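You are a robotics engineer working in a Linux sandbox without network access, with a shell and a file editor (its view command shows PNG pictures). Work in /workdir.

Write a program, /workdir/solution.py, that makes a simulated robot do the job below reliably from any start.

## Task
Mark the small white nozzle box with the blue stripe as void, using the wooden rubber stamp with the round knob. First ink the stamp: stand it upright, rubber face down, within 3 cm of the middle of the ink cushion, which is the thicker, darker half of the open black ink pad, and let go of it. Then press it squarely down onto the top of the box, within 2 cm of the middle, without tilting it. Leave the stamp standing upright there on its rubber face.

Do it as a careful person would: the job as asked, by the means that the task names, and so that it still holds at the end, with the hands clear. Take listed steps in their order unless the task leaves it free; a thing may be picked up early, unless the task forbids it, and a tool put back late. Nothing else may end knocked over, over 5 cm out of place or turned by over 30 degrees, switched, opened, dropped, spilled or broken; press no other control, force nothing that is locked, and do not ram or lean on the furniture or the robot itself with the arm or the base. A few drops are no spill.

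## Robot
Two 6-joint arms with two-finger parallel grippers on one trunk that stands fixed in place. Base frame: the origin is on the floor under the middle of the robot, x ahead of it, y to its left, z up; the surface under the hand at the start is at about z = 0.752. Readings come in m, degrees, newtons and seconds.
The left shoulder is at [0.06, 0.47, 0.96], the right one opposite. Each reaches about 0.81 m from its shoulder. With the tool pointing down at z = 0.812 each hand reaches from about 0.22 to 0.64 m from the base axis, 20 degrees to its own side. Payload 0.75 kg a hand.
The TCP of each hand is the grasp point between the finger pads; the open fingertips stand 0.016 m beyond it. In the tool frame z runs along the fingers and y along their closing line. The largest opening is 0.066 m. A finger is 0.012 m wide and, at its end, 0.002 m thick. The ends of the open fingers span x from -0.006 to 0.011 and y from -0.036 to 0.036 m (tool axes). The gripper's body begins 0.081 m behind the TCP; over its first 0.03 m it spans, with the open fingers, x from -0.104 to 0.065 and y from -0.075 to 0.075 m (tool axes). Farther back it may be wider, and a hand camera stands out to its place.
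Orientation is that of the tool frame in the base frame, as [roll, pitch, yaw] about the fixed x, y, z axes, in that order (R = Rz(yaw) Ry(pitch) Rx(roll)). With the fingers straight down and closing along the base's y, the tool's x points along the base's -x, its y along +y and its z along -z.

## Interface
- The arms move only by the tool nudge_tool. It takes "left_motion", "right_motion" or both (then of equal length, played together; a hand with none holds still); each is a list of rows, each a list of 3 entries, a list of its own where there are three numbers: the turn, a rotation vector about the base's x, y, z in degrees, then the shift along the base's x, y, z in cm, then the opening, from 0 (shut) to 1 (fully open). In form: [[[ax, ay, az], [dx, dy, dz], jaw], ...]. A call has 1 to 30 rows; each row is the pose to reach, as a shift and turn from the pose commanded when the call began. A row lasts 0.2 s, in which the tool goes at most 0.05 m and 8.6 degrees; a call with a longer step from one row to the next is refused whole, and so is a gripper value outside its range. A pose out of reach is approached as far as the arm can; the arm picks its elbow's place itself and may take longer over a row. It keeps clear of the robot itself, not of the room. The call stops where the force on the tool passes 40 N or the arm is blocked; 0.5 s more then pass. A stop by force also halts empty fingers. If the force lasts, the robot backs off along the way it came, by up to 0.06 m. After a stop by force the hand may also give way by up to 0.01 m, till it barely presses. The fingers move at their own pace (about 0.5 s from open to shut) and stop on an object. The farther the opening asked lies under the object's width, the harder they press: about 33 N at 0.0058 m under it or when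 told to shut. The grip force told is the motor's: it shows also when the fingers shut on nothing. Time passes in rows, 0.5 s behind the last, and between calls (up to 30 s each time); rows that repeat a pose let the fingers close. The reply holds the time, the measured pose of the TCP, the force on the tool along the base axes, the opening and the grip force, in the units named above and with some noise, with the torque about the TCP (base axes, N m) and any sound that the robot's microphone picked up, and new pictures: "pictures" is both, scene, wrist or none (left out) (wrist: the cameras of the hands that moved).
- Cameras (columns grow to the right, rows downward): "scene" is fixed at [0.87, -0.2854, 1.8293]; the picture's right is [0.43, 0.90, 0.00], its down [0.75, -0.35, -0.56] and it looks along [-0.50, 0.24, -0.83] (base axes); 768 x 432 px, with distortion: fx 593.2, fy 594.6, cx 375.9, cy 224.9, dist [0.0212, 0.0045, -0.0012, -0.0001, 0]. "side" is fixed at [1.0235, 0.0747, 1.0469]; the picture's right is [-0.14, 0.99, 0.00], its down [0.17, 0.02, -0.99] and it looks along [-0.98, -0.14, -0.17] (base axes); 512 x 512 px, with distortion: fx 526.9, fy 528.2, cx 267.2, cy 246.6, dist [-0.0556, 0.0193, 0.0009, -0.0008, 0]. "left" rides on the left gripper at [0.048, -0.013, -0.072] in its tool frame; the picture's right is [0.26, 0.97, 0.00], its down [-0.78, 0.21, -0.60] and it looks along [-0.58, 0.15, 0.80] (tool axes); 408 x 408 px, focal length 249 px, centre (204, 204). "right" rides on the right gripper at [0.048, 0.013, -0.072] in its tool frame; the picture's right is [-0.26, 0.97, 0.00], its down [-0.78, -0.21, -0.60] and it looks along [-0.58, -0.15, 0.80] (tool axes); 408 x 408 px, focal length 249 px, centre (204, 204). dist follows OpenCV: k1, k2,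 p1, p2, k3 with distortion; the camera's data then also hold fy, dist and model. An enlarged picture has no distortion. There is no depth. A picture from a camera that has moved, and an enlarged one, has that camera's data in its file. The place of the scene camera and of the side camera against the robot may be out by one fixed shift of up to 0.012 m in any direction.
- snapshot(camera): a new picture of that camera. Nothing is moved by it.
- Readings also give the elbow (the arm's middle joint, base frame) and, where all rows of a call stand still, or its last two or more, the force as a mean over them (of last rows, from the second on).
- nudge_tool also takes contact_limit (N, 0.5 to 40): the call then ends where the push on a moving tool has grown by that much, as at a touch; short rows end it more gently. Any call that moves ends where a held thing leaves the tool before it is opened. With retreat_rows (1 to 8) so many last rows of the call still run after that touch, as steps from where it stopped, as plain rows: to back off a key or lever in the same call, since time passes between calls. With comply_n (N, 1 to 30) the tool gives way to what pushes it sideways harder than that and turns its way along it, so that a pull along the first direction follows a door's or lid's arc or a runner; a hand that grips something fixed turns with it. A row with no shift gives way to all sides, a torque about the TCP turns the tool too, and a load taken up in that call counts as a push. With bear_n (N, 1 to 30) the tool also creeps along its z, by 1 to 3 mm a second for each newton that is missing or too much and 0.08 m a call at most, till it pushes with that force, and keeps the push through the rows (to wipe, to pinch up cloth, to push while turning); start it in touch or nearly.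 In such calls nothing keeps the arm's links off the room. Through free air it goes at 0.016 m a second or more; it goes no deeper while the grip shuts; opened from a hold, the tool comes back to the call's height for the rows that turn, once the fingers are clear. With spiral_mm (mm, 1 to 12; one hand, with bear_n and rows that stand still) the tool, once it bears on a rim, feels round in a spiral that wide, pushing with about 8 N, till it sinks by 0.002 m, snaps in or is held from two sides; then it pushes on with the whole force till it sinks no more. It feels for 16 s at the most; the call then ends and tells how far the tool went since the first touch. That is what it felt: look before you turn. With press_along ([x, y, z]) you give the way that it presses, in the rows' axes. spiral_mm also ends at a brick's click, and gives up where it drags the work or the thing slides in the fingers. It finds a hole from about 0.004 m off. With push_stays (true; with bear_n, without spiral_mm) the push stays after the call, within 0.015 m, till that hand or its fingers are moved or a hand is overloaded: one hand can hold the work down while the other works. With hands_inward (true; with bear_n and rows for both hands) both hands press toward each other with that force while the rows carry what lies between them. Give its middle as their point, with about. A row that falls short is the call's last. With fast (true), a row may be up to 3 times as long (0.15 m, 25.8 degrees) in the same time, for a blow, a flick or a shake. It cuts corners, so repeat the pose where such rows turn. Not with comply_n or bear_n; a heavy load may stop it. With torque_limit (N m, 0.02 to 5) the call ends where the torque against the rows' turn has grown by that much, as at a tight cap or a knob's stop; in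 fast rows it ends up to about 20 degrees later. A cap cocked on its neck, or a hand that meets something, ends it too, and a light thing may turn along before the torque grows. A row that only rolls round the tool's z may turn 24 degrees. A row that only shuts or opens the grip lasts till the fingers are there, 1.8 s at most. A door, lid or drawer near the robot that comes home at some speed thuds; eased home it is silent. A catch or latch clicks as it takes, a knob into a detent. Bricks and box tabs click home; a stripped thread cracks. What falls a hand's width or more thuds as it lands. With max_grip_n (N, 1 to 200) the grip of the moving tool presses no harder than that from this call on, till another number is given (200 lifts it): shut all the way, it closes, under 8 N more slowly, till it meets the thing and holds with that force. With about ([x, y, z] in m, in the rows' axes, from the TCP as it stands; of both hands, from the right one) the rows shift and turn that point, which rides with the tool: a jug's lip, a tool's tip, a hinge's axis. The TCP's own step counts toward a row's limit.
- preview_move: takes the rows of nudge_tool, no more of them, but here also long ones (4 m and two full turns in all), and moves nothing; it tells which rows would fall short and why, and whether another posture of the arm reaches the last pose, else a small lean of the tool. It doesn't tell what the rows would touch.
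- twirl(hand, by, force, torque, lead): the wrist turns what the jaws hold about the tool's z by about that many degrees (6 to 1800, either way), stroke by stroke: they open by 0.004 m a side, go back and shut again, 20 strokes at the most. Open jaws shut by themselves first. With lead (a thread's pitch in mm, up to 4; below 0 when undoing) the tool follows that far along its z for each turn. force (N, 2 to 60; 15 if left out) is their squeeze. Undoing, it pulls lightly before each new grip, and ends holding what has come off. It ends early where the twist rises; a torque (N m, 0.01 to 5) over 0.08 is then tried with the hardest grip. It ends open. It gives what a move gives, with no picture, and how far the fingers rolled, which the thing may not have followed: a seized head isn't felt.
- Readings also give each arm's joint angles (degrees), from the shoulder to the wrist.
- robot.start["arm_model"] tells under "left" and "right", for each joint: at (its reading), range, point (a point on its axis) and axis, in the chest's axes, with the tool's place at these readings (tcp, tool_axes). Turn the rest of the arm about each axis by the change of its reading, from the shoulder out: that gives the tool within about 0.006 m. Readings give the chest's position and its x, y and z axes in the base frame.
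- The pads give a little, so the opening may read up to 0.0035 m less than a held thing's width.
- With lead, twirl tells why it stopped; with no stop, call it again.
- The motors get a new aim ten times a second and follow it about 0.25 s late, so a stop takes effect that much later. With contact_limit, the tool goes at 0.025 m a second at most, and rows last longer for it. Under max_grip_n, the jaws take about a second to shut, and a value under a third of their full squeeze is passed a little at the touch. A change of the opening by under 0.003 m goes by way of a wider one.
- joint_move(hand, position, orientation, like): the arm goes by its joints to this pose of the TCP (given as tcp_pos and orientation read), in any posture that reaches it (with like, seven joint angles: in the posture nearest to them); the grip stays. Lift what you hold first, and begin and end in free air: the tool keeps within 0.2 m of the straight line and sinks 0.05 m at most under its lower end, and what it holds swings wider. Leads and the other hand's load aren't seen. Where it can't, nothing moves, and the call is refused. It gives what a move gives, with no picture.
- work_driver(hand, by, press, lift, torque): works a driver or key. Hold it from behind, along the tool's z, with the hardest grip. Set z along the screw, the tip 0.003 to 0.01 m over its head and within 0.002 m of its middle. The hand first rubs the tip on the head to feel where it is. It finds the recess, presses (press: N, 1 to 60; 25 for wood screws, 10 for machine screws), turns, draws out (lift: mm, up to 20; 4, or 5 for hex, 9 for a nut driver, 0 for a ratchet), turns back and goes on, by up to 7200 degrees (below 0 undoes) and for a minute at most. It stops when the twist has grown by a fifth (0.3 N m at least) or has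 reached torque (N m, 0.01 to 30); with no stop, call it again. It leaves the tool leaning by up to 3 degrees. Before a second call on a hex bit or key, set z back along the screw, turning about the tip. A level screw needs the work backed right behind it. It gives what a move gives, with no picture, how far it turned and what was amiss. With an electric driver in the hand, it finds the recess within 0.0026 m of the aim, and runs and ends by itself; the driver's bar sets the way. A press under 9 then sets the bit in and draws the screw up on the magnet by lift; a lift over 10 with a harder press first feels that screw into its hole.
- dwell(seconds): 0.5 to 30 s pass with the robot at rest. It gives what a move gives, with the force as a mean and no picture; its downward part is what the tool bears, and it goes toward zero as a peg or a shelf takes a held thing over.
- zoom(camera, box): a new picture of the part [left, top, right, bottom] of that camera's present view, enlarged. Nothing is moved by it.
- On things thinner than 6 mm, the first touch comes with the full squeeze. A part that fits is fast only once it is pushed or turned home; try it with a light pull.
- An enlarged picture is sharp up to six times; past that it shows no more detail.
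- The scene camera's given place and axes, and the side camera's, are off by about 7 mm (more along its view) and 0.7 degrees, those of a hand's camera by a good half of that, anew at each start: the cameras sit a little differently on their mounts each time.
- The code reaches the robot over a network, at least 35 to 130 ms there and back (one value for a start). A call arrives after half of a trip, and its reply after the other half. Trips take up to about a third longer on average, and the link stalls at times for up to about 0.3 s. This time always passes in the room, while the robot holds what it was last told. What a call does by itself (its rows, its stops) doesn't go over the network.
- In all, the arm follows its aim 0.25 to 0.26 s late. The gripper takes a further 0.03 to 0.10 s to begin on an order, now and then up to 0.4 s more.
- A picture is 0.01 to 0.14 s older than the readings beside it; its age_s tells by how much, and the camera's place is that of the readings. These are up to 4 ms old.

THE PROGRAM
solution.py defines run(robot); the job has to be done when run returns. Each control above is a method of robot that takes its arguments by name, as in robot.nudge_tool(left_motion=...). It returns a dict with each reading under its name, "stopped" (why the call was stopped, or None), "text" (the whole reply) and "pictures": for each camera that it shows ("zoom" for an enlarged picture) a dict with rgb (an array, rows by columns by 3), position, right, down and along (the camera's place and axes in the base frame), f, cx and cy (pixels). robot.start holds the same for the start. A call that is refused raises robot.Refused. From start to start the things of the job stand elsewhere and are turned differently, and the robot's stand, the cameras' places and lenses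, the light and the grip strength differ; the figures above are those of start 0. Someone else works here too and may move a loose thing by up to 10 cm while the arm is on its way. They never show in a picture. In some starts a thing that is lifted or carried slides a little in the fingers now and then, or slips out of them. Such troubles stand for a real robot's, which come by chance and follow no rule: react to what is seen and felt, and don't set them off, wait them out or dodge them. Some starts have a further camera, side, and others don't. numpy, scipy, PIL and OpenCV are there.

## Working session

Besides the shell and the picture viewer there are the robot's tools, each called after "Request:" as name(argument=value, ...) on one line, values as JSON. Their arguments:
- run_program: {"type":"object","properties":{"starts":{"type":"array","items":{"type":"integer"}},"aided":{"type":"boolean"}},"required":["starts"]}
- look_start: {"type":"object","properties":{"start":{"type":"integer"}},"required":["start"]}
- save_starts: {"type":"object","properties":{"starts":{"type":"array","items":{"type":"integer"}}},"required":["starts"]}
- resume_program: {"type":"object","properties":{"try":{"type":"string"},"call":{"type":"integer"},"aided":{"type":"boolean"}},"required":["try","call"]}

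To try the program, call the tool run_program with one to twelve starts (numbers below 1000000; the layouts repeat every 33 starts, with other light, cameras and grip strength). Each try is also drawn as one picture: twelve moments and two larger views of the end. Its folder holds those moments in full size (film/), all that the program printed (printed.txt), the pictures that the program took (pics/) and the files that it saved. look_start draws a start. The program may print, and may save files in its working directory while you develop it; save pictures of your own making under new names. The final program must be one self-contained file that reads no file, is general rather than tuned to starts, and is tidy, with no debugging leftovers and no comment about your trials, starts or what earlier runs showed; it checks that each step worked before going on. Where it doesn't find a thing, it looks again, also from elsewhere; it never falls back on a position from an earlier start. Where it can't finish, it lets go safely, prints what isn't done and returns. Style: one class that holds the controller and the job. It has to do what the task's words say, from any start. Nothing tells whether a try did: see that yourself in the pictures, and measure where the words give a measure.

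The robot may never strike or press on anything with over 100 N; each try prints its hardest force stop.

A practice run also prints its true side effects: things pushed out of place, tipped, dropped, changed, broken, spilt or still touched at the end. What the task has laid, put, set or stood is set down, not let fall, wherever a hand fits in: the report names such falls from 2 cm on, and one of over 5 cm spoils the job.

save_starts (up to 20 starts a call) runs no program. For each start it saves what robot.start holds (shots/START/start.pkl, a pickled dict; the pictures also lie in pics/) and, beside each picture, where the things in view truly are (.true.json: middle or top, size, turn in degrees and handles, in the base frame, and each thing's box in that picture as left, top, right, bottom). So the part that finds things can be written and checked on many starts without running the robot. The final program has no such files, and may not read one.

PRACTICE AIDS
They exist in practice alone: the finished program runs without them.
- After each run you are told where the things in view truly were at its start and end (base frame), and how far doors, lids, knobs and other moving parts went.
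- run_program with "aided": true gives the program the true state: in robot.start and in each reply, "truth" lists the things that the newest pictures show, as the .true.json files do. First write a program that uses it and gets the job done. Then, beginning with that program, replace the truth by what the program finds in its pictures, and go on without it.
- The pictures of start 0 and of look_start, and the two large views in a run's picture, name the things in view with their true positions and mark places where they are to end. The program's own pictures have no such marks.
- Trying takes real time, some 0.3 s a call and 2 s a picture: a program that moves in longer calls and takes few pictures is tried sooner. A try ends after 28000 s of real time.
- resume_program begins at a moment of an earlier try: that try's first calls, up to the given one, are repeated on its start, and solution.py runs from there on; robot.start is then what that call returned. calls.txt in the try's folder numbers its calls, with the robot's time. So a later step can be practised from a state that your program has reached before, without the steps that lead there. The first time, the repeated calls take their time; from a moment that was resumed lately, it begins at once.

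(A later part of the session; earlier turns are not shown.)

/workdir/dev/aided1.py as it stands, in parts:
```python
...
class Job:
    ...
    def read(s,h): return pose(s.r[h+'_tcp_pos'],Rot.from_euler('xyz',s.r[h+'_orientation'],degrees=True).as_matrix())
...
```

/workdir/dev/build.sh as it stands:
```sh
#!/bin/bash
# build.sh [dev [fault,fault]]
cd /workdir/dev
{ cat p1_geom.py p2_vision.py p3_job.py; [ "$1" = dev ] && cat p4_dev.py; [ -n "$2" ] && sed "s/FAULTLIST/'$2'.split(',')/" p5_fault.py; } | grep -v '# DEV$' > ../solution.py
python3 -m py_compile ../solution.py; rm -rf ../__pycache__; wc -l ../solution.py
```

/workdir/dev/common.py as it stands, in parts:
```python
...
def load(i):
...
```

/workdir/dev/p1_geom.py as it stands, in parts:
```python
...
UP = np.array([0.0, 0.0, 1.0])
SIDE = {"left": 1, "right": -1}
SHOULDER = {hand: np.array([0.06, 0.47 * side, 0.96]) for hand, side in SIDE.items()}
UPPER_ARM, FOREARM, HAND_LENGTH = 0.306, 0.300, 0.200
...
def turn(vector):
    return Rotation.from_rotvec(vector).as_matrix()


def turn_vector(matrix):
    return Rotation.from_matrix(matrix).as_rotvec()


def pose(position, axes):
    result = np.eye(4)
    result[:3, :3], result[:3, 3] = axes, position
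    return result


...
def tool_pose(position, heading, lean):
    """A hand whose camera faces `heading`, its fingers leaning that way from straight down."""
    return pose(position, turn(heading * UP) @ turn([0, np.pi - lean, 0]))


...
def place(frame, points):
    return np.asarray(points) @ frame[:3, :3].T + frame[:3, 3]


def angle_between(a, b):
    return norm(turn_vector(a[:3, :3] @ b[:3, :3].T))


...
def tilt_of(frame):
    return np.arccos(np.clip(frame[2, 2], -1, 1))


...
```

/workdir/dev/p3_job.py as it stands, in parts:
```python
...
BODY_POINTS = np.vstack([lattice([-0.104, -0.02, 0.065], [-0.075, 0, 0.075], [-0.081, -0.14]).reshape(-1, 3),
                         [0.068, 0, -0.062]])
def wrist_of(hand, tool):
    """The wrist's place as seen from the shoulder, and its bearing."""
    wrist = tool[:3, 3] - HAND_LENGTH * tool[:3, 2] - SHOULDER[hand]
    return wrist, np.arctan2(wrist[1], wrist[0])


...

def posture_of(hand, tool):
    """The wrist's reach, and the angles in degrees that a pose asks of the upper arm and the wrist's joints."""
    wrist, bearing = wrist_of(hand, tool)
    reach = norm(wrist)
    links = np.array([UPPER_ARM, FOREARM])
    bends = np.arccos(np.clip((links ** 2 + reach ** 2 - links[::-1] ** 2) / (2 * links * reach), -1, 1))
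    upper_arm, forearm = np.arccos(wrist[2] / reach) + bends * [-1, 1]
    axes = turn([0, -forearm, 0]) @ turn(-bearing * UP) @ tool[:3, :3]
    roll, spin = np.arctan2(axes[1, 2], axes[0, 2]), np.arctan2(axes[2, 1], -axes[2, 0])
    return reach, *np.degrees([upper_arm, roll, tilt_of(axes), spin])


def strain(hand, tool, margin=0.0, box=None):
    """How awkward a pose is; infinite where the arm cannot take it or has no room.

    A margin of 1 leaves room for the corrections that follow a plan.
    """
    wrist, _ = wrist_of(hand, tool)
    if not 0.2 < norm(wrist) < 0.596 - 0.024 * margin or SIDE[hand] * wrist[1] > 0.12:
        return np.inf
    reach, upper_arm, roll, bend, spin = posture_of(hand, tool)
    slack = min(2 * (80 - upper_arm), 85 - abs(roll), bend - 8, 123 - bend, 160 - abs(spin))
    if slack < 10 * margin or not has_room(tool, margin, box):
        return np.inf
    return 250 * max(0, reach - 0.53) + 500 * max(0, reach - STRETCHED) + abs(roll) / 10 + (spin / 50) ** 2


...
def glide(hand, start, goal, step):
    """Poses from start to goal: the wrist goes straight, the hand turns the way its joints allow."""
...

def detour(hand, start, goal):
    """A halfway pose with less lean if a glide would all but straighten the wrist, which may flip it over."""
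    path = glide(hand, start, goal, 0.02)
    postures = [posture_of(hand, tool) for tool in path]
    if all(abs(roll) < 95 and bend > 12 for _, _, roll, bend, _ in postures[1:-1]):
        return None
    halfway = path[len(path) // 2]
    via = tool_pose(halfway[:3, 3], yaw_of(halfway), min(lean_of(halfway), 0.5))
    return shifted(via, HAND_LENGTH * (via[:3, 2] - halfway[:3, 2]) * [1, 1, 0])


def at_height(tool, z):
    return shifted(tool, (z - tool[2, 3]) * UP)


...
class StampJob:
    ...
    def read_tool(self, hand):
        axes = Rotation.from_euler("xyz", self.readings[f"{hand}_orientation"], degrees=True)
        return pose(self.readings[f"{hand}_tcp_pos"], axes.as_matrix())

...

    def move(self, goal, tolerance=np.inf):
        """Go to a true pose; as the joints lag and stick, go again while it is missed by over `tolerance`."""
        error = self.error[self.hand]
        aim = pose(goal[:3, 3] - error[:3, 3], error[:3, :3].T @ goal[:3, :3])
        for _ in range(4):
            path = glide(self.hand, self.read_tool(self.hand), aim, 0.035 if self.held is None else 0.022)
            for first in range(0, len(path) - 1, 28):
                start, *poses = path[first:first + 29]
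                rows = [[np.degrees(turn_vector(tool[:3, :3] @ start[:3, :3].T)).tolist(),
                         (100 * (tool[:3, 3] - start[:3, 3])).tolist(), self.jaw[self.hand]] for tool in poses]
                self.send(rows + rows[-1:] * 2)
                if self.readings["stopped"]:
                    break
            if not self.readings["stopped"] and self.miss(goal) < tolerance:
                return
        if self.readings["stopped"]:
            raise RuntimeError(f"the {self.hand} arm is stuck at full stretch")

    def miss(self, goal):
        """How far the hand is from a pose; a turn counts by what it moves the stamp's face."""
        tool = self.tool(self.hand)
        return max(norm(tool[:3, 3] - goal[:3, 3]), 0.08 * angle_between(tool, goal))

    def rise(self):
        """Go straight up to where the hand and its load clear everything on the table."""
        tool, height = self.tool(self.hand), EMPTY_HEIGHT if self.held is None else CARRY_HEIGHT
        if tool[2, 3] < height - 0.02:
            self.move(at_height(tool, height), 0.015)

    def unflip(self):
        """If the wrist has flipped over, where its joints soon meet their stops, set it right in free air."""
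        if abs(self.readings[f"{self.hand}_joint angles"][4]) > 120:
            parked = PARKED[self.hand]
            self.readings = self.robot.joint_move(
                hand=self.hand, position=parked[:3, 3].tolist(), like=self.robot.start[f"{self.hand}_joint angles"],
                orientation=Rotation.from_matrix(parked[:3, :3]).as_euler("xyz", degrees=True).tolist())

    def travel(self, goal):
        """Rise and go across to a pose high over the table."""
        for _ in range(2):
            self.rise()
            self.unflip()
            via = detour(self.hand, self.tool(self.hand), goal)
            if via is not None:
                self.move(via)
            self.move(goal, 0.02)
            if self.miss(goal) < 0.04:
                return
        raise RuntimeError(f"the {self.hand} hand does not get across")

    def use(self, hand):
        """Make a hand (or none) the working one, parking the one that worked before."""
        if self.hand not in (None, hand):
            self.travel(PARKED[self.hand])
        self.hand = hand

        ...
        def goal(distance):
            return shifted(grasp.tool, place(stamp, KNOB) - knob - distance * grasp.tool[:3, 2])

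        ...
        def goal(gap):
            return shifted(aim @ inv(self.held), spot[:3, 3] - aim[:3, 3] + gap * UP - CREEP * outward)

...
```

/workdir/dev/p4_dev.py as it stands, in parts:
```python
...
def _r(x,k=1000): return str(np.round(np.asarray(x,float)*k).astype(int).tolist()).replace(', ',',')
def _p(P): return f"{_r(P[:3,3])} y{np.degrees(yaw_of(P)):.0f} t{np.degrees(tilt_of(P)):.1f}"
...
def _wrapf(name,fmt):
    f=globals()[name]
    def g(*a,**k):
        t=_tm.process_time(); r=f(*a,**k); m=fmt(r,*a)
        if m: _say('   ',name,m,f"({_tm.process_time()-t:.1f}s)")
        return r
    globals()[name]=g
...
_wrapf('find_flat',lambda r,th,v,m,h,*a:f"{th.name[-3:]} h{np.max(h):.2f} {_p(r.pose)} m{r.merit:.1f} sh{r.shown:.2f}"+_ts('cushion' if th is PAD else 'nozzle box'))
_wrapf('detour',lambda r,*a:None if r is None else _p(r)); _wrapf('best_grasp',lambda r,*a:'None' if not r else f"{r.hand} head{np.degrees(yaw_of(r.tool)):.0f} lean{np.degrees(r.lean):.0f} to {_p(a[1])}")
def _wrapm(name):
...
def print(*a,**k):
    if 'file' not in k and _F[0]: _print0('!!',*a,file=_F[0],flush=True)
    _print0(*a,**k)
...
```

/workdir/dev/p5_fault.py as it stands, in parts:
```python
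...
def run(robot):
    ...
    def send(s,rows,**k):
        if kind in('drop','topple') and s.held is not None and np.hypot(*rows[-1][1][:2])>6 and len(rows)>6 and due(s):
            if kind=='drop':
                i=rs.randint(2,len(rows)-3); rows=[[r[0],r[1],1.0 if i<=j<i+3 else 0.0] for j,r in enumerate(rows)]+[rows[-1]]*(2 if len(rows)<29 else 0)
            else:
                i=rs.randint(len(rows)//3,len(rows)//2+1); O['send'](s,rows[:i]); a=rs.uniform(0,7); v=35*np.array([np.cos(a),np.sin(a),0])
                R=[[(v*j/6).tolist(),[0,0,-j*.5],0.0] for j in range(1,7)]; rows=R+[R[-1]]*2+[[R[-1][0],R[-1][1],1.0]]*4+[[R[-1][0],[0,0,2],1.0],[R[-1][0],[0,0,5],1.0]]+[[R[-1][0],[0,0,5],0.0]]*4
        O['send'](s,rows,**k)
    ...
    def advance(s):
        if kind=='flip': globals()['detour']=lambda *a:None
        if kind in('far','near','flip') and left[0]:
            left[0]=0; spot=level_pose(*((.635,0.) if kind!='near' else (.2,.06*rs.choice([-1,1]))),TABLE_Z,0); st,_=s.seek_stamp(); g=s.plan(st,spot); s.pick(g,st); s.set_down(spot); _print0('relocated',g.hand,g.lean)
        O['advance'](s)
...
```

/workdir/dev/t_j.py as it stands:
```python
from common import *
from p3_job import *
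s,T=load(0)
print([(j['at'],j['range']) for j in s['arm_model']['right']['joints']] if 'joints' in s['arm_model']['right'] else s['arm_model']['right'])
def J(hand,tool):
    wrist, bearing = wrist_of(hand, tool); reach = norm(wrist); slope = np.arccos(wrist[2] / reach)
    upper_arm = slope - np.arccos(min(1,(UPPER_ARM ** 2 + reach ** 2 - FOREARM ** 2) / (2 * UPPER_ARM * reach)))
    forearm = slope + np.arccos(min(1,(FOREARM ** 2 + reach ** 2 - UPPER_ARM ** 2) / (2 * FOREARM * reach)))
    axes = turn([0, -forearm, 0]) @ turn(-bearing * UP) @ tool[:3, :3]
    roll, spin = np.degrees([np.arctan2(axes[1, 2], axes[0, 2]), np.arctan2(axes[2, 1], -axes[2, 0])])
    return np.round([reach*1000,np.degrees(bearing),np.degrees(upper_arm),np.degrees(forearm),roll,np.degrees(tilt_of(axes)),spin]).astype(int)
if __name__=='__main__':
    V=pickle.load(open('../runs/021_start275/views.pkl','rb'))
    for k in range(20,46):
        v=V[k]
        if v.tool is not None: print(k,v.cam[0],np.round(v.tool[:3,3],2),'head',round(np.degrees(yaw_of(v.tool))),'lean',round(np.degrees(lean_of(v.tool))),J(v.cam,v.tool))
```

```bash
cd /workdir; grep -vE "^    view" runs/023_start278/trace.txt | sed -n '/#40 /,$p' | cut -c1-190 | head -130
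```

```text
  #40 t113.8 r n23 d[-223,-406,98] -> [306,-411,1060] F[8,3,3] w66.0 g0 J[2,90,-24]   
  #41 t118.7 l n21 d[11,-420,-99] -> [313,4,961] F[-12,23,-6] w66.1 g0 J[-2,89,4]   
  #42 t119.4 l n1 d[0,0,0] -> [313,4,961] F[-11,22,-6] w66.1 g0 J[-2,89,4]   
  #43 t125.6 l n21 d[-10,418,93] -> [305,419,1056] F[11,-4,5] w66.1 g0 J[-1,87,-26]   
  #44 t130.4 r n21 d[7,417,-97] -> [309,0,961] F[-12,-24,-6] w66.0 g0 J[1,88,6]   
  #45 t131.2 r n1 d[0,0,0] -> [309,0,961] F[-12,-23,-6] w66.0 g0 J[1,88,6]   
    best_grasp None (0.1s)
    best_grasp right head30 lean61 to [320,15,752] y-0 t0.0 (0.1s)
    best_grasp right head50 lean10 to [279,-206,766] y-120 t0.0 (1.8s)
    best_grasp None (0.1s)
    best_grasp right head30 lean61 to [370,15,752] y-0 t0.0 (0.1s)
    best_grasp right head50 lean18 to [279,-206,766] y-120 t0.0 (1.9s)
    best_grasp None (0.1s)
    best_grasp right head30 lean61 to [370,-35,752] y-0 t0.0 (0.1s)
    best_grasp right head30 lean10 to [279,-206,766] y-120 t0.0 (1.0s)
    best_grasp None (0.0s)
    best_grasp right head30 lean61 to [270,15,752] y-0 t0.0 (0.1s)
    best_grasp right head20 lean10 to [279,-206,766] y-120 t0.0 (1.8s)
    best_grasp None (0.1s)
    best_grasp right head30 lean61 to [370,65,752] y-0 t0.0 (0.1s)
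    best_grasp right head60 lean25 to [279,-206,766] y-120 t0.0 (2.2s)
    best_grasp None (0.1s)
    best_grasp right head30 lean61 to [370,-85,752] y-0 t0.0 (0.1s)
    best_grasp right head20 lean0 to [279,-206,766] y-120 t0.0 (0.8s)
    best_grasp None (0.1s)
    best_grasp right head30 lean61 to [370,115,752] y-0 t0.0 (0.1s)
    best_grasp right head60 lean37 to [279,-206,766] y-120 t0.0 (2.2s)
    best_grasp None (0.1s)
    best_grasp left head-30 lean61 to [420,-85,752] y-0 t0.0 (0.1s)
    best_grasp right head10 lean10 to [279,-206,766] y-120 t0.0 (1.2s)
PICK
  #46 t151.3 r n21 d[261,-34,1] -> [571,-30,965] F[1,4,6] w66.0 g0 J[-64,21,72]   
  #47 t153.3 r n7 d[-1,-4,-99] -> [571,-34,865] F[4,3,4] w66.0 g0 J[-102,18,112]   
  #48 t154.2 r n1 d[0,0,0] -> [571,-34,864] F[3,2,4] w66.0 g0 J[-102,18,112]   
    fit_stamp [641,-1,752] y11 t0.3 ov0.91 sh0.65 TRUE [645,3,791] y-171.0 t0 (0.6s)
  #49 t156.6 r n5 d[42,23,-32] -> [610,-14,826] F[-11,-8,11] w66.0 g0 J[-85,11,96]   
  #50 t157.8 r n3 d[3,3,6] -> [612,-10,832] F[-10,-7,10] w66.0 g0 J[-84,10,94]   
  #51 t158.5 r n1 d[0,0,0] -> [613,-10,832] F[-10,-7,11] w66.0 g0 J[-84,10,94]   
    fit_stamp [643,0,751] y10 t0.5 ov0.92 sh0.76 TRUE [645,3,791] y-171.0 t0 (0.6s)
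  #52 t160.7 r n4 d[32,18,-19] -> [643,8,812] F[-10,-16,10] w66.0 g0 J[-47,12,56]   
  #53 t161.4 r n1 d[0,0,0] -> [643,8,812] F[-10,-15,12] w66.0 g0 J[-47,12,56]   
    fit_stamp [646,0,752] y10 t0.7 ov0.90 sh0.73 TRUE [645,3,791] y-171.0 t0 (0.8s)
  #54 t163.5 r n3 d[4,-1,2] -> [647,6,812] F[-13,-18,10] w66.0 g0 J[-43,14,52]   
  #55 t164.3 r n1 d[0,0,0] -> [647,6,812] F[-12,-16,10] w66.0 g0 J[-43,14,52]   
    fit_stamp [643,2,750] y11 t0.7 ov0.91 sh0.69 TRUE [645,3,791] y-171.0 t0 (0.7s)
  #56 t166.6 r n3 d[0,0,0] -> [647,6,812] F[-8,-12,8] w26.5 g29 J[-41,14,50]   {'max_grip_n': 200}
  #57 t167.4 r n1 d[0,0,0] -> [648,6,812] F[-6,-10,8] w26.5 g30 J[-41,14,50]   
    fit_stamp [644,0,751] y10 t0.1 ov0.91 sh0.60 TRUE [647,1,791] y-172.0 t1 (0.4s)
  #58 t170.5 r n10 d[0,0,104] -> [647,4,879] F[-4,-3,-8] w26.3 g29 J[-23,24,31]   
  #59 t172.1 r n5 d[0,2,37] -> [651,6,920] F[-4,-5,-8] w26.3 g29 J[-24,24,32]   
STAMP_ON ink cushion
FIND_AGAIN ink cushion
  #60 t178.6 r n30 d[-324,-255,-2] -> [329,-246,957] F[11,5,-8] w26.3 g29 J[78,68,-130]   
  #61 t181.8 r n13 d[-108,-113,-1] -> [223,-359,962] F[12,0,-6] w26.3 g29 J[49,94,-145]   
  #62 t183.6 r n6 d[-4,-3,-45] -> [217,-362,921] F[4,0,7] w26.3 g29 J[48,85,-153]   
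  #63 t184.4 r n1 d[0,0,0] -> [216,-362,921] F[4,0,6] w26.3 g29 J[48,85,-153]   
    fit_stamp [217,-363,864] y90 t6.3 ov0.87 sh0.43 TRUE [221,-365,904] y-90.0 t4 (0.6s)
    find_flat ion h0.01 [279,-203,766] y-115 t0.0 m10.8 sh0.46 TRUE [283,-201,766] y-117.0 tNone (0.1s)
    find_flat ion h0.13 [279,-203,766] y-115 t0.0 m10.8 sh0.46 TRUE [283,-201,766] y-117.0 tNone (0.9s)
  #64 t189.3 r n30 d[16,358,-9] -> [290,-156,914] F[-6,-10,1] w25.7 g29 J[169,26,-174]   
  #65 t190.1 r n19 d[-57,153,-1] -> [291,-155,913] F[-5,-12,2] w25.7 g29 J[171,26,-174]   
  #66 t191.1 r n19 d[-59,152,-1] -> [295,-148,914] F[-6,-12,2] w25.7 g29 J[175,25,-174]   
  #67 t191.9 r n19 d[-63,144,-1] -> [296,-148,913] F[-7,-10,0] w25.7 g28 J[175,24,-174]   
!! Setback: it found no way there; nothing moved
ADVANCE
SET_DOWN
HOVER
!! Setback: it found no way there; nothing moved
ADVANCE
SET_DOWN
HOVER
!! Setback: it found no way there; nothing moved
ADVANCE
SET_DOWN
HOVER
!! Setback: it found no way there; nothing moved
ADVANCE
SET_DOWN
HOVER
!! Setback: it found no way there; nothing moved
ADVANCE
SET_DOWN
HOVER
!! Setback: it found no way there; nothing moved
ADVANCE
SET_DOWN
HOVER
!! Setback: it found no way there; nothing moved
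ADVANCE
SET_DOWN
HOVER
!! Setback: it found no way there; nothing moved
ADVANCE
SET_DOWN
HOVER
!! Setback: it found no way there; nothing moved
ADVANCE
SET_DOWN
HOVER
!! Setback: it found no way there; nothing moved
SET_DOWN
HOVER
!! Setback: it found no way there; nothing moved
LOWER_HERE
PRESS
  #68 t195.9 r n15 d[0,0,0] -> [298,-143,880] F[4,2,8] w25.7 g29 J[175,34,-174]   {'bear_n': 5, 'press_along': [0, 0, -1]}
  #69 t196.7 r n1 d[0,0,0] -> [298,-143,880] F[4,2,8] w25.7 g29 J[175,34,-174]   
    fit_stamp [301,-151,819] y37 t3.9 ov0.79 sh0.57 TRUE [298,-149,864] y-143.0 t2 (0.5s)
    fit_stamp [308,-145,820] y38 t11.6 ov0.79 sh0.62 TRUE [298,-149,864] y-143.0 t2 (0.6s)
    fit_stamp [294,-157,820] y36 t8.5 ov0.76 sh0.52 TRUE [298,-149,864] y-143.0 t2 (0.8s)
    fit_stamp [316,-138,823] y39 t22.8 ov0.79 sh0.73 TRUE [298,-149,864] y-143.0 t2 (0.7s)
    fit_stamp [286,-166,822] y36 t19.6 ov0.73 sh0.45 TRUE [298,-149,864] y-143.0 t2 (0.7s)
    fit_stamp [323,-132,828] y40 t32.7 ov0.79 sh0.85 TRUE [298,-149,864] y-143.0 t2 (0.8s)
    fit_stamp [278,-176,825] y36 t30.0 ov0.70 sh0.39 TRUE [298,-149,864] y-143.0 t2 (0.8s)
    fit_stamp [324,-131,830] y39 t38.4 ov0.78 sh0.86 TRUE [298,-149,864] y-143.0 t2 (0.9s)
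    fit_stamp [275,-179,826] y35 t34.3 ov0.68 sh0.38 TRUE [298,-149,864] y-143.0 t2 (1.1s)
    fit_stamp [326,-130,833] y39 t43.9 ov0.74 sh0.85 TRUE [298,-149,864] y-143.0 t2 (0.9s)
    fit_stamp [272,-203,853] y58 t61.4 ov0.45 sh0.32 TRUE [298,-149,864] y-143.0 t2 (1.0s)
PRESS
  #70 t206.6 r n15 d[0,0,0] -> [297,-144,878] F[0,-2,7] w25.7 g29 J[176,34,-174]   {'bear_n': 5, 'press_along': [0, 0, -1]}
  #71 t207.4 r n1 d[0,0,0] -> [297,-144,878] F[0,-1,5] w25.7 g30 J[176,34,-174]   
    fit_stamp [301,-150,816] y37 t4.6 ov0.78 sh0.55 TRUE [297,-150,862] y-143.0 t2 (0.6s)
    fit_stamp [308,-145,817] y38 t12.4 ov0.79 sh0.62 TRUE [297,-150,862] y-143.0 t2 (0.5s)
    fit_stamp [293,-158,817] y36 t9.0 ov0.75 sh0.48 TRUE [297,-150,862] y-143.0 t2 (0.8s)
    fit_stamp [317,-137,821] y40 t23.8 ov0.80 sh0.76 TRUE [297,-150,862] y-143.0 t2 (0.7s)
    fit_stamp [284,-168,820] y36 t20.6 ov0.71 sh0.42 TRUE [297,-150,862] y-143.0 t2 (0.7s)
    fit_stamp [323,-132,826] y40 t33.2 ov0.79 sh0.85 TRUE [297,-150,862] y-143.0 t2 (0.8s)
    fit_stamp [277,-177,823] y35 t30.9 ov0.71 sh0.37 TRUE [297,-150,862] y-143.0 t2 (0.8s)
    fit_stamp [324,-131,828] y40 t38.5 ov0.78 sh0.86 TRUE [297,-150,862] y-143.0 t2 (0.8s)
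    fit_stamp [275,-179,824] y35 t35.1 ov0.68 sh0.36 TRUE [297,-150,862] y-143.0 t2 (1.4s)
```

View /workdir/runs/023_start278/film.png

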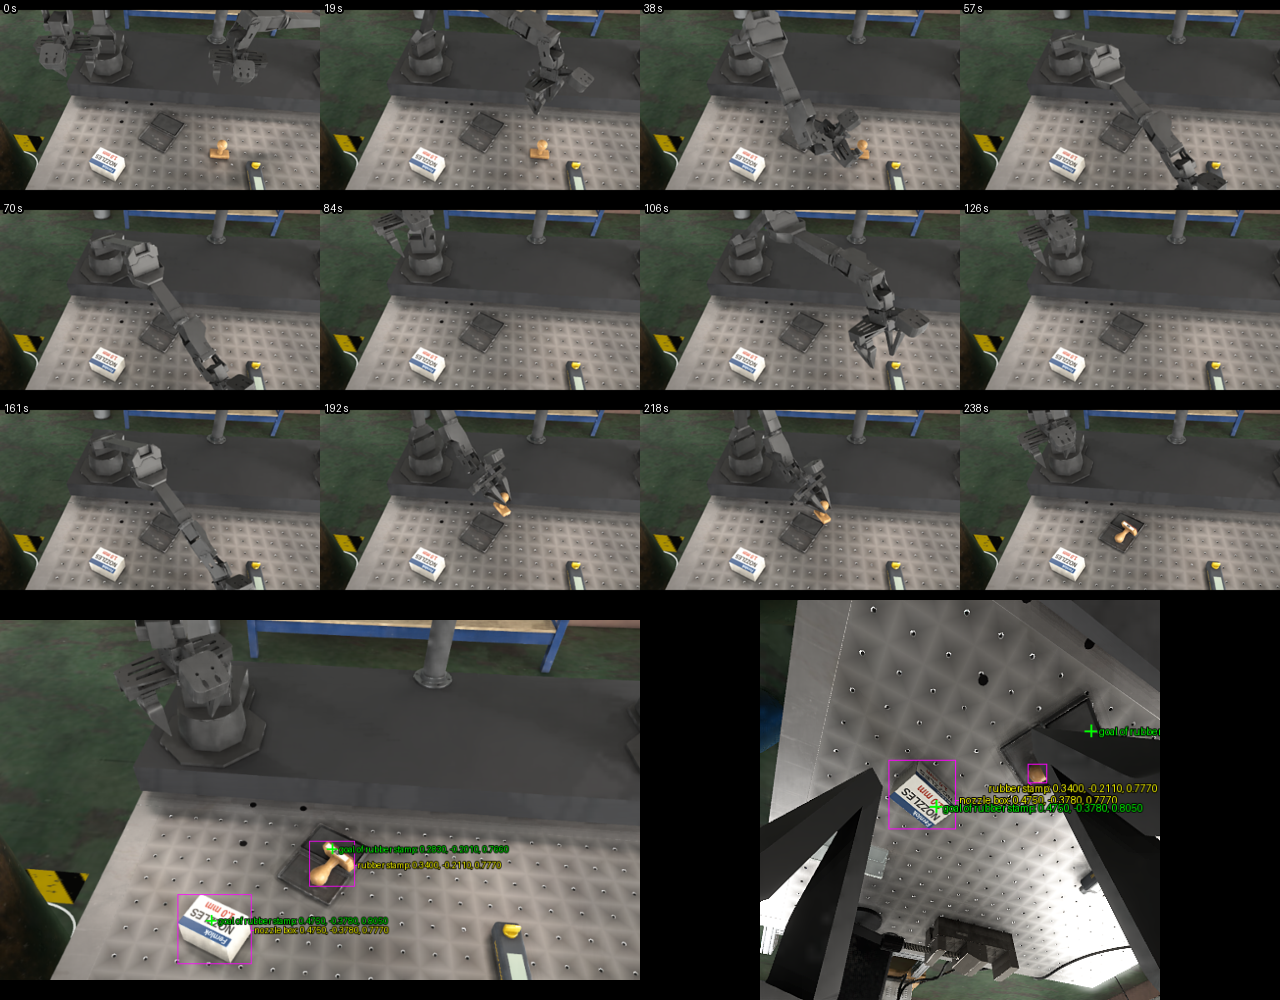

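```bash
cd /workdir; grep -E "^  #|^[A-Z!]" runs/023_start278/trace.txt | sed -n '/#70 /,$p' | cut -c1-220; echo; grep -E "joint_move|J\[-?1[0-9][0-9]," runs/023_start275/trace.txt | cut -c1-200 | head -20; python3 - <<'E'
import pickle
s=pickle.load(open('/workdir/shots/0/start.pkl','rb'))
import pprint; pprint.pprint(s['arm_model']['right'],width=160)
E
```

```text
  #70 t206.6 r n15 d[0,0,0] -> [297,-144,878] F[0,-2,7] w25.7 g29 J[176,34,-174]   {'bear_n': 5, 'press_along': [0, 0, -1]}
  #71 t207.4 r n1 d[0,0,0] -> [297,-144,878] F[0,-1,5] w25.7 g30 J[176,34,-174]   
PRESS
  #72 t217.6 r n15 d[0,0,0] -> [297,-144,878] F[0,-2,5] w25.7 g29 J[176,34,-174]   {'bear_n': 5, 'press_along': [0, 0, -1]}
  #73 t218.4 r n1 d[0,0,0] -> [297,-144,878] F[0,-2,3] w25.7 g29 J[176,34,-174]   
LET_GO
  #74 t229.8 r n3 d[0,0,0] -> [297,-144,878] F[-1,-2,0] w65.6 g0 J[175,34,-174]   {'max_grip_n': 200}
  #75 t231.5 r n6 d[-34,-51,34] -> [265,-194,907] F[9,8,-6] w65.6 g0 J[174,28,-174]   
  #76 t233.1 r n5 d[0,0,51] -> [263,-196,955] F[1,-1,-12] w65.6 g0 J[165,11,-166]   
  #77 joint_move {'hand': 'right', 'position': [0.3, -0.42, 1.05], 'like': [4.2, -9.0, 0.0, 101.7, -0.1, 88.0, 4.3], 'orientation': [-180.0, 1.2722218725854067e-14, -139.89295434084235]}
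  #78 t238.5 r n4 d[1,1,3] -> [299,-419,1050] F[-9,0,-8] w65.6 g0 J[1,91,-27]   
!! Not done: the stamp has not been pressed onto the ink cushion.
!! Not done: the stamp has not been pressed onto the nozzle box.
!! calls 78 views 26 cpu 87

{'at': [51.0, 11.97, 0.0, 75.1, 0.11, 93.68, 50.88],
 'axis': [[0.0, 0.0, 1.0],
          [-0.7772, 0.6293, 0.0],
          [0.0, 0.0, 0.0],
          [-0.7772, 0.6293, 0.0],
          [0.6285, 0.7761, 0.0512],
          [-0.7772, 0.6292, 0.0019],
          [-0.0097, -0.0089, -0.9999]],
 'point': [[0.06, -0.47, -0.0481],
           [0.06, -0.47, 0.0],
           [0.06, -0.47, 0.0],
           [0.1358, -0.3764, 0.2811],
           [0.2615, -0.2212, 0.2914],
           [0.3244, -0.1435, 0.2965],
           [0.3233, -0.1445, 0.1918]],
 'range': [[-175.0, 175.0], [-104.0, 70.0], [0.0, 0.0], [2.0, 178.0], [-175.0, 175.0], [-105.0, 126.0], [-175.0, 175.0]],
 'slides': [False, False, False, False, False, False, False],
 'tcp': [0.3225, -0.1453, 0.0968],
 'tool_axes': [[-1.0, -0.0013, 0.009], [-0.0014, 1.0, -0.0089], [-0.0089, -0.0089, -0.9999]]}
```

```bash
cd /workdir/dev; cp p3_job.py p3_v4.py; python3 - <<'E'
import pickle
s=pickle.load(open('/workdir/shots/0/start.pkl','rb'))
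print(s['arm_model']['left']['axis'])
s=open('p3_job.py').read()
a=s.index("def posture_of"); b=s.index("def strain")
s=s[:a]+'''def arm_of(wrist):
    """The upper arm's angle from the vertical and the forearm's axes, for a wrist as seen from the shoulder."""
    reach = norm(wrist)
    links = np.array([UPPER_ARM, FOREARM])
    bends = np.arccos(np.clip((links ** 2 + reach ** 2 - links[::-1] ** 2) / (2 * links * reach), -1, 1))
    upper_arm, forearm = np.arccos(wrist[2] / reach) + bends * [-1, 1]
    return upper_arm, turn(np.arctan2(wrist[1], wrist[0]) * UP) @ turn([0, forearm, 0])


def posture_of(hand, tool):
    """The angles in degrees that a pose asks of the upper arm and of the wrist's roll, bend and spin."""
    upper_arm, forearm = arm_of(wrist_of(hand, tool)[0])
    axes = forearm.T @ tool[:3, :3]
    roll, spin = np.arctan2(axes[1, 2], axes[0, 2]), np.arctan2(axes[2, 1], -axes[2, 0])
    return np.degrees([upper_arm, roll, tilt_of(axes), spin])


'''+s[b:]
s=s.replace('''    wrist, _ = wrist_of(hand, tool)
    if not 0.2 < norm(wrist) < 0.596 - 0.024 * margin or SIDE[hand] * wrist[1] > 0.12:
        return np.inf
    reach, upper_arm, roll, bend, spin = posture_of(hand, tool)
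''','''    wrist, _ = wrist_of(hand, tool)
    reach = norm(wrist)
    if not 0.2 < reach < 0.596 - 0.024 * margin or SIDE[hand] * wrist[1] > 0.12:
        return np.inf
    upper_arm, roll, bend, spin = posture_of(hand, tool)
''')
a=s.index("def detour"); b=s.index("def at_height")
s=s[:a]+'''def may_flip(hand, path):
    """Whether the wrist all but straightens or rolls far over on the way; it may then wind up to its stops."""
    return any(abs(roll) > 95 or bend < 12 for _, roll, bend, _ in (posture_of(hand, tool) for tool in path))


def sweep(hand, start, angles, goal, step):
    """Poses from start to goal along which the wrist's joints turn evenly, beginning at the given angles."""
    def tool_at(share):
        wrist = (1 - share) * wrist_of(hand, start)[0] + share * wrist_of(hand, goal)[0]
        joints = (1 - share) * angles + share * posture_of(hand, goal)[1:]
        axes = arm_of(wrist)[1] @ Rotation.from_euler("ZYZ", joints, degrees=True).as_matrix()
        tool = pose(SHOULDER[hand] + wrist + HAND_LENGTH * axes[:, 2], axes)
        return at_height(tool, max(tool[2, 3], (1 - share) * start[2, 3] + share * goal[2, 3]))

    poses = [tool_at(0)]
    for tool in map(tool_at, np.linspace(0, 1, 400)):
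        if norm(tool[:3, 3] - poses[-1][:3, 3]) > 0.7 * step or angle_between(tool, poses[-1]) > 0.08:
            poses.append(tool)
    return poses


'''+s[b:]
a=s.index("    def move(self"); b=s.index("    def miss(self")
s=s[:a]+'''    def follow(self, path):
        """Move the hand as along a path of poses, which begins where it is; tells whether nothing stopped it."""
        for first in range(0, len(path) - 1, 28):
            start, *poses = path[first:first + 29]
            rows = [[np.degrees(turn_vector(tool[:3, :3] @ start[:3, :3].T)).tolist(),
                     (100 * (tool[:3, 3] - start[:3, 3])).tolist(), self.jaw[self.hand]] for tool in poses]
            self.send(rows + rows[-1:] * 2)
            if self.readings["stopped"]:
                return False
        return True

    def stride(self):
        return 0.035 if self.held is None else 0.022

    def move(self, goal, tolerance=np.inf):
        """Go to a true pose; as the joints lag and stick, go again while it is missed by over `tolerance`."""
        error = self.error[self.hand]
        aim = pose(goal[:3, 3] - error[:3, 3], error[:3, :3].T @ goal[:3, :3])
        for _ in range(4):
            through = self.follow(glide(self.hand, self.read_tool(self.hand), aim, self.stride()))
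            if through and self.miss(goal) < tolerance:
                return
        if not through:
            raise RuntimeError(f"the {self.hand} arm is stuck at full stretch")

'''+s[b:]
a=s.index("    def unflip(self"); b=s.index("    def use(self")
s=s[:a]+'''    def travel(self, goal):
        """Rise and go across to a pose high over the table."""
        for _ in range(2):
            self.rise()
            start, mirror = self.read_tool(self.hand), -SIDE[self.hand]
            if may_flip(self.hand, glide(self.hand, start, goal, 0.02)):
                angles = np.array(self.readings[f"{self.hand}_joint angles"][4:]) * [mirror, 1, mirror]
                self.follow(sweep(self.hand, start, angles, goal, self.stride()))
            self.move(goal, 0.02)
            if self.miss(goal) < 0.04:
                return
        raise RuntimeError(f"the {self.hand} hand does not get across")

'''+s[b:]
open('p3_job.py','w').write(s)
s=open('p4_dev.py').read()
s=s.replace("_wrapf('detour',lambda r,*a:None if r is None else _p(r));","_wrapf('sweep',lambda r,*a:f'{len(r)} poses from {_r(a[2],1)} zmin {min(t[2,3] for t in r):.3f}');")
open('p4_dev.py','w').write(s)
s=open('p5_fault.py').read()
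s=s.replace("if kind=='flip': globals()['detour']=lambda *a:None","if kind=='flip': globals()['may_flip']=lambda h,p:abs(s.readings[h+'_joint angles'][4])>120")
open('p5_fault.py','w').write(s)
E
grep -n "posture_of\|detour" *.py | grep -v "p3_v\|p3_old" | cut -c1-120; cat t_sing.py
```

```text
[[0.0, 0.0, -1.0], [0.8638, 0.5039, 0.0], [0.0, 0.0, 0.0], [0.8638, 0.5039, 0.0], [-0.4994, 0.8562, -0.1324], [0.8638, 0.5039, -0.0001], [0.0057, -0.0097, 0.9999]]
p3_job.py:41:def posture_of(hand, tool):
p3_job.py:58:    upper_arm, roll, bend, spin = posture_of(hand, tool)
p3_job.py:93:    return any(abs(roll) > 95 or bend < 12 for _, roll, bend, _ in (posture_of(hand, tool) for tool in path
p3_job.py:100:        joints = (1 - share) * angles + share * posture_of(hand, goal)[1:]
t_pre.py:10:    R.append([np.degrees(g.lean)]+[x for t in(pre,at_height(pre,EMPTY_HEIGHT)) for x in np.array(posture_of(
from t_j import *
rs=np.random.RandomState(0); h='right'
def rand(L,z):
    while 1:
        p=[rs.uniform(.2,.68),rs.uniform(-.5,.15),z]; t=tool_pose(p,rs.uniform(-3.1,3.1),np.radians(L))
        if strain(h,t,.8)<25: return t
def bad(path):
    A=np.array([J(h,t) for t in path]); return (A[:,5].min()<8 or abs(A[:,4]).max()>110), A[:,0].max()>594, abs(A[:,6]).max()>170, A[:,5].max()>126
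for L in (0,25,37,43,49,55,61):
    R=[]
    for i in range(150):
        a,b=rand(L,.915),rand(L,.915); P=glide(h,a,b,.03); m=P[len(P)//2]; r=list(bad(P))
        for l in(.5,):
            via=tool_pose(m[:3,3],yaw_of(m),min(l,np.radians(L))); r+=bad(glide(h,a,via,.03)+glide(h,via,b,.03))
            via=shifted(via,HAND_LENGTH*(via[:3,2]-m[:3,2])*[1,1,0]); r+=bad(glide(h,a,via,.03)+glide(h,via,b,.03))
        R.append(r)
    print(L,np.sum(R,0).reshape(-1,4).tolist())
```

```bash
cd /workdir/dev; cat > t_sweep.py <<'E'
from p3_job import *
rs=np.random.RandomState(0); h='right'
def rand(L,z):
    while 1:
        p=[rs.uniform(.2,.68),rs.uniform(-.5,.15),z]; t=tool_pose(p,rs.uniform(-3.1,3.1),np.radians(L))
        if strain(h,t,.8)<25: return t
for L,L2 in ((0,0),(25,25),(37,37),(43,43),(49,49),(55,55),(61,61),(0,55),(61,0)):
    R=[]
    for i in range(40):
        a,b=rand(L,.915),rand(L2,.915); f=may_flip(h,glide(h,a,b,.02))
        if not f: continue
        P=sweep(h,a,posture_of(h,a)[1:],b,.022); A=np.array([posture_of(h,t) for t in P])
        st=max(norm(p[:3,3]-q[:3,3]) for p,q in zip(P,P[1:])); an=max(angle_between(p,q) for p,q in zip(P,P[1:]))
        X=np.array([t[:3,3] for t in P])
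        R.append([abs(A[:,1]).max(),-A[:,2].min(),A[:,0].max(),1000*max(norm(wrist_of(h,t)[0]) for t in P),len(P),st*1000,np.degrees(an),1000*norm(P[-1][:3,3]-b[:3,3]),1000*norm(P[0][:3,3]-a[:3,3]),-1000*X[:,0].min(),1000*X[:,0].max(),-1000*X[:,1].min(),-1000*min(place(t,BODY_POINTS)[:,2].min() for t in P)])
    print(L,L2,len(R),np.round(np.max(R,0)).astype(int).tolist() if R else '')
E
OMP_NUM_THREADS=1 python3 t_sweep.py; ./build.sh dev flip
```

```text
0 0 0 
25 25 0 
37 37 0 
43 43 7 [65, -21, 51, 535, 48, 17, 5, 12, 0, -212, 569, 527, -914]
49 49 9 [69, -18, 53, 536, 58, 17, 5, 5, 0, -157, 622, 488, -874]
55 55 17 [76, -21, 63, 569, 59, 17, 5, 10, 0, -99, 647, 482, -888]
61 61 20 [70, -50, 63, 562, 67, 16, 5, 10, 0, -119, 607, 491, -869]
0 55 0 
61 0 0 
1285 ../solution.py
```

```bash
cd /workdir/dev; python3 - <<'E'
s=open('p3_job.py').read()
s=s.replace('''        return at_height(tool, max(tool[2, 3], (1 - share) * start[2, 3] + share * goal[2, 3]))
''','''        arch = (1 - share) * start[2, 3] + share * goal[2, 3] + 0.03 * np.sin(np.pi * share)
        return at_height(tool, max(tool[2, 3], arch))
''')
open('p3_job.py','w').write(s)
E
OMP_NUM_THREADS=1 python3 t_sweep.py; ./build.sh dev flip
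```

```text
0 0 0 
25 25 0 
37 37 0 
43 43 7 [65, -21, 51, 535, 48, 17, 5, 12, 0, -212, 569, 527, -914]
49 49 9 [69, -18, 53, 536, 58, 17, 5, 5, 0, -157, 622, 488, -903]
55 55 17 [76, -21, 63, 569, 59, 17, 5, 11, 0, -99, 647, 482, -895]
61 61 20 [70, -50, 63, 562, 67, 16, 5, 10, 0, -119, 607, 491, -886]
0 55 0 
61 0 0 
1286 ../solution.py
```

Request:
run_program(starts=[278], aided=true)

```text
start 278: the program ran to its end; ended at 329 s after 117 calls; force stops 0; side effects: none; picture: runs/024_start278/film.png
truly, at the start (base frame, m): rubber stamp middle [0.392, -0.02, 0.791], turned -90.0 degrees; ink pad top [0.283, -0.201, 0.766], turned -117.0 degrees; nozzle box middle [0.475, -0.378, 0.777], turned -112.0 degrees; probe switch middle [0.44, 0.082, 0.789], turned to -0.0 degrees (shut 0.0, open 60.0); ink pad middle [0.315, -0.218, 0.76], turned -117.0 degrees; laser height probe middle [0.495, 0.082, 0.767], turned 0.0 degrees; clear spatter guard middle [0.667, -0.45, 0.787], turned -90.0 degrees
truly, at the end (base frame, m): rubber stamp middle [0.474, -0.376, 0.841], turned 70.0 degrees; ink pad top [0.283, -0.201, 0.766], turned -118.0 degrees; nozzle box middle [0.475, -0.378, 0.777], turned -112.0 degrees; CLEAR key middle [0.436, 0.501, 0.812], slid to -0.0 (shut 0.0, open 0.002); GAS key middle [0.453, 0.479, 0.812], slid to -0.0 (shut 0.0, open 0.002); HOLD key middle [0.471, 0.456, 0.812], slid to -0.0 (shut 0.0, open 0.002); HOME key middle [0.459, 0.519, 0.812], slid to -0.0 (shut 0.0, open 0.002); RUN key middle [0.488, 0.434, 0.812], slid to -0.0 (shut 0.0, open 0.002); DEL key middle [0.476, 0.497, 0.812], slid to -0.0 (shut 0.0, open 0.002); REC key middle [0.494, 0.474, 0.812], slid to -0.0 (shut 0.0, open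 0.002); SPEED key middle [0.511, 0.452, 0.812], slid to -0.0 (shut 0.0, open 0.002); Y plus key middle [0.499, 0.515, 0.812], slid to -0.0 (shut 0.0, open 0.002); X plus key middle [0.517, 0.492, 0.812], slid to -0.0 (shut 0.0, open 0.002); RESET key middle [0.534, 0.47, 0.812], slid to -0.0 (shut 0.0, open 0.002); Y minus key middle [0.522, 0.532, 0.812], slid to -0.0 (shut 0.0, open 0.002); pendant stop button middle [0.56, 0.321, 0.836], slid to 0.0 (shut 0.0, open 0.006)
truly, parts that move: probe switch turns from 0 (shut) to 60 (open) degrees: -0 at the start, -0 to -0 on the way, -0 at the end; CLEAR key slides from 0 (shut) to 2 (open) mm: -0 at the start, -0 to -0 on the way, -0 at the end; GAS key slides from 0 (shut) to 2 (open) mm: -0 at the start, -0 to -0 on the way, -0 at the end; HOLD key slides from 0 (shut) to 2 (open) mm: -0 at the start, -0 to -0 on the way, -0 at the end; HOME key slides from 0 (shut) to 2 (open) mm: -0 at the start, -0 to -0 on the way, -0 at the end; RUN key slides from 0 (shut) to 2 (open) mm: -0 at the start, -0 to -0 on the way, -0 at the end; DEL key slides from 0 (shut) to 2 (open) mm: -0 at the start, -0 to -0 on the way, -0 at the end; REC key slides from 0 (shut) to 2 (open) mm: -0 at the start, -0 to -0 on the way, -0 at the end
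FAULT flip 1
relocated right 0.959931088596881
calls 117 views 39 cpu 99
```

```bash
cd /workdir; grep -B3 -A5 "sweep" runs/024_start278/trace.txt | cut -c1-150; cd dev; ./build.sh dev far,near,near
```

```text
  #63 t179.0 r n26 d[-315,83,17] -> [597,-294,898] F[14,3,-8] w26.5 g29 J[174,6,-175]   
  #64 t180.1 r n26 d[-314,85,17] -> [596,-294,898] F[14,5,-7] w26.5 g29 J[174,6,-174]   
  #65 t181.1 r n26 d[-313,85,17] -> [596,-295,898] F[15,4,-7] w26.5 g29 J[176,6,-175]   
    sweep 64 poses from [176,6,-175] zmin 0.898 (0.6s)
  #66 t188.3 r n30 d[-315,256,39] -> [282,-44,938] F[0,0,-10] w26.5 g29 J[70,58,-1]   
  #67 t194.9 r n30 d[-41,-161,-14] -> [241,-203,943] F[-8,-17,-3] w26.5 g29 J[-8,111,121]   
  #68 t197.3 r n9 d[37,-10,-7] -> [278,-212,936] F[-8,-17,0] w26.5 g29 J[-25,115,149]   
  #69 t198.7 r n4 d[4,4,-21] -> [280,-208,916] F[-6,-10,2] w26.5 g29 J[-23,114,152]   
  #70 t200.4 r n6 d[2,-1,-53] -> [284,-205,864] F[0,5,4] w26.5 g29 J[-22,108,155]   
1286 ../solution.py
```

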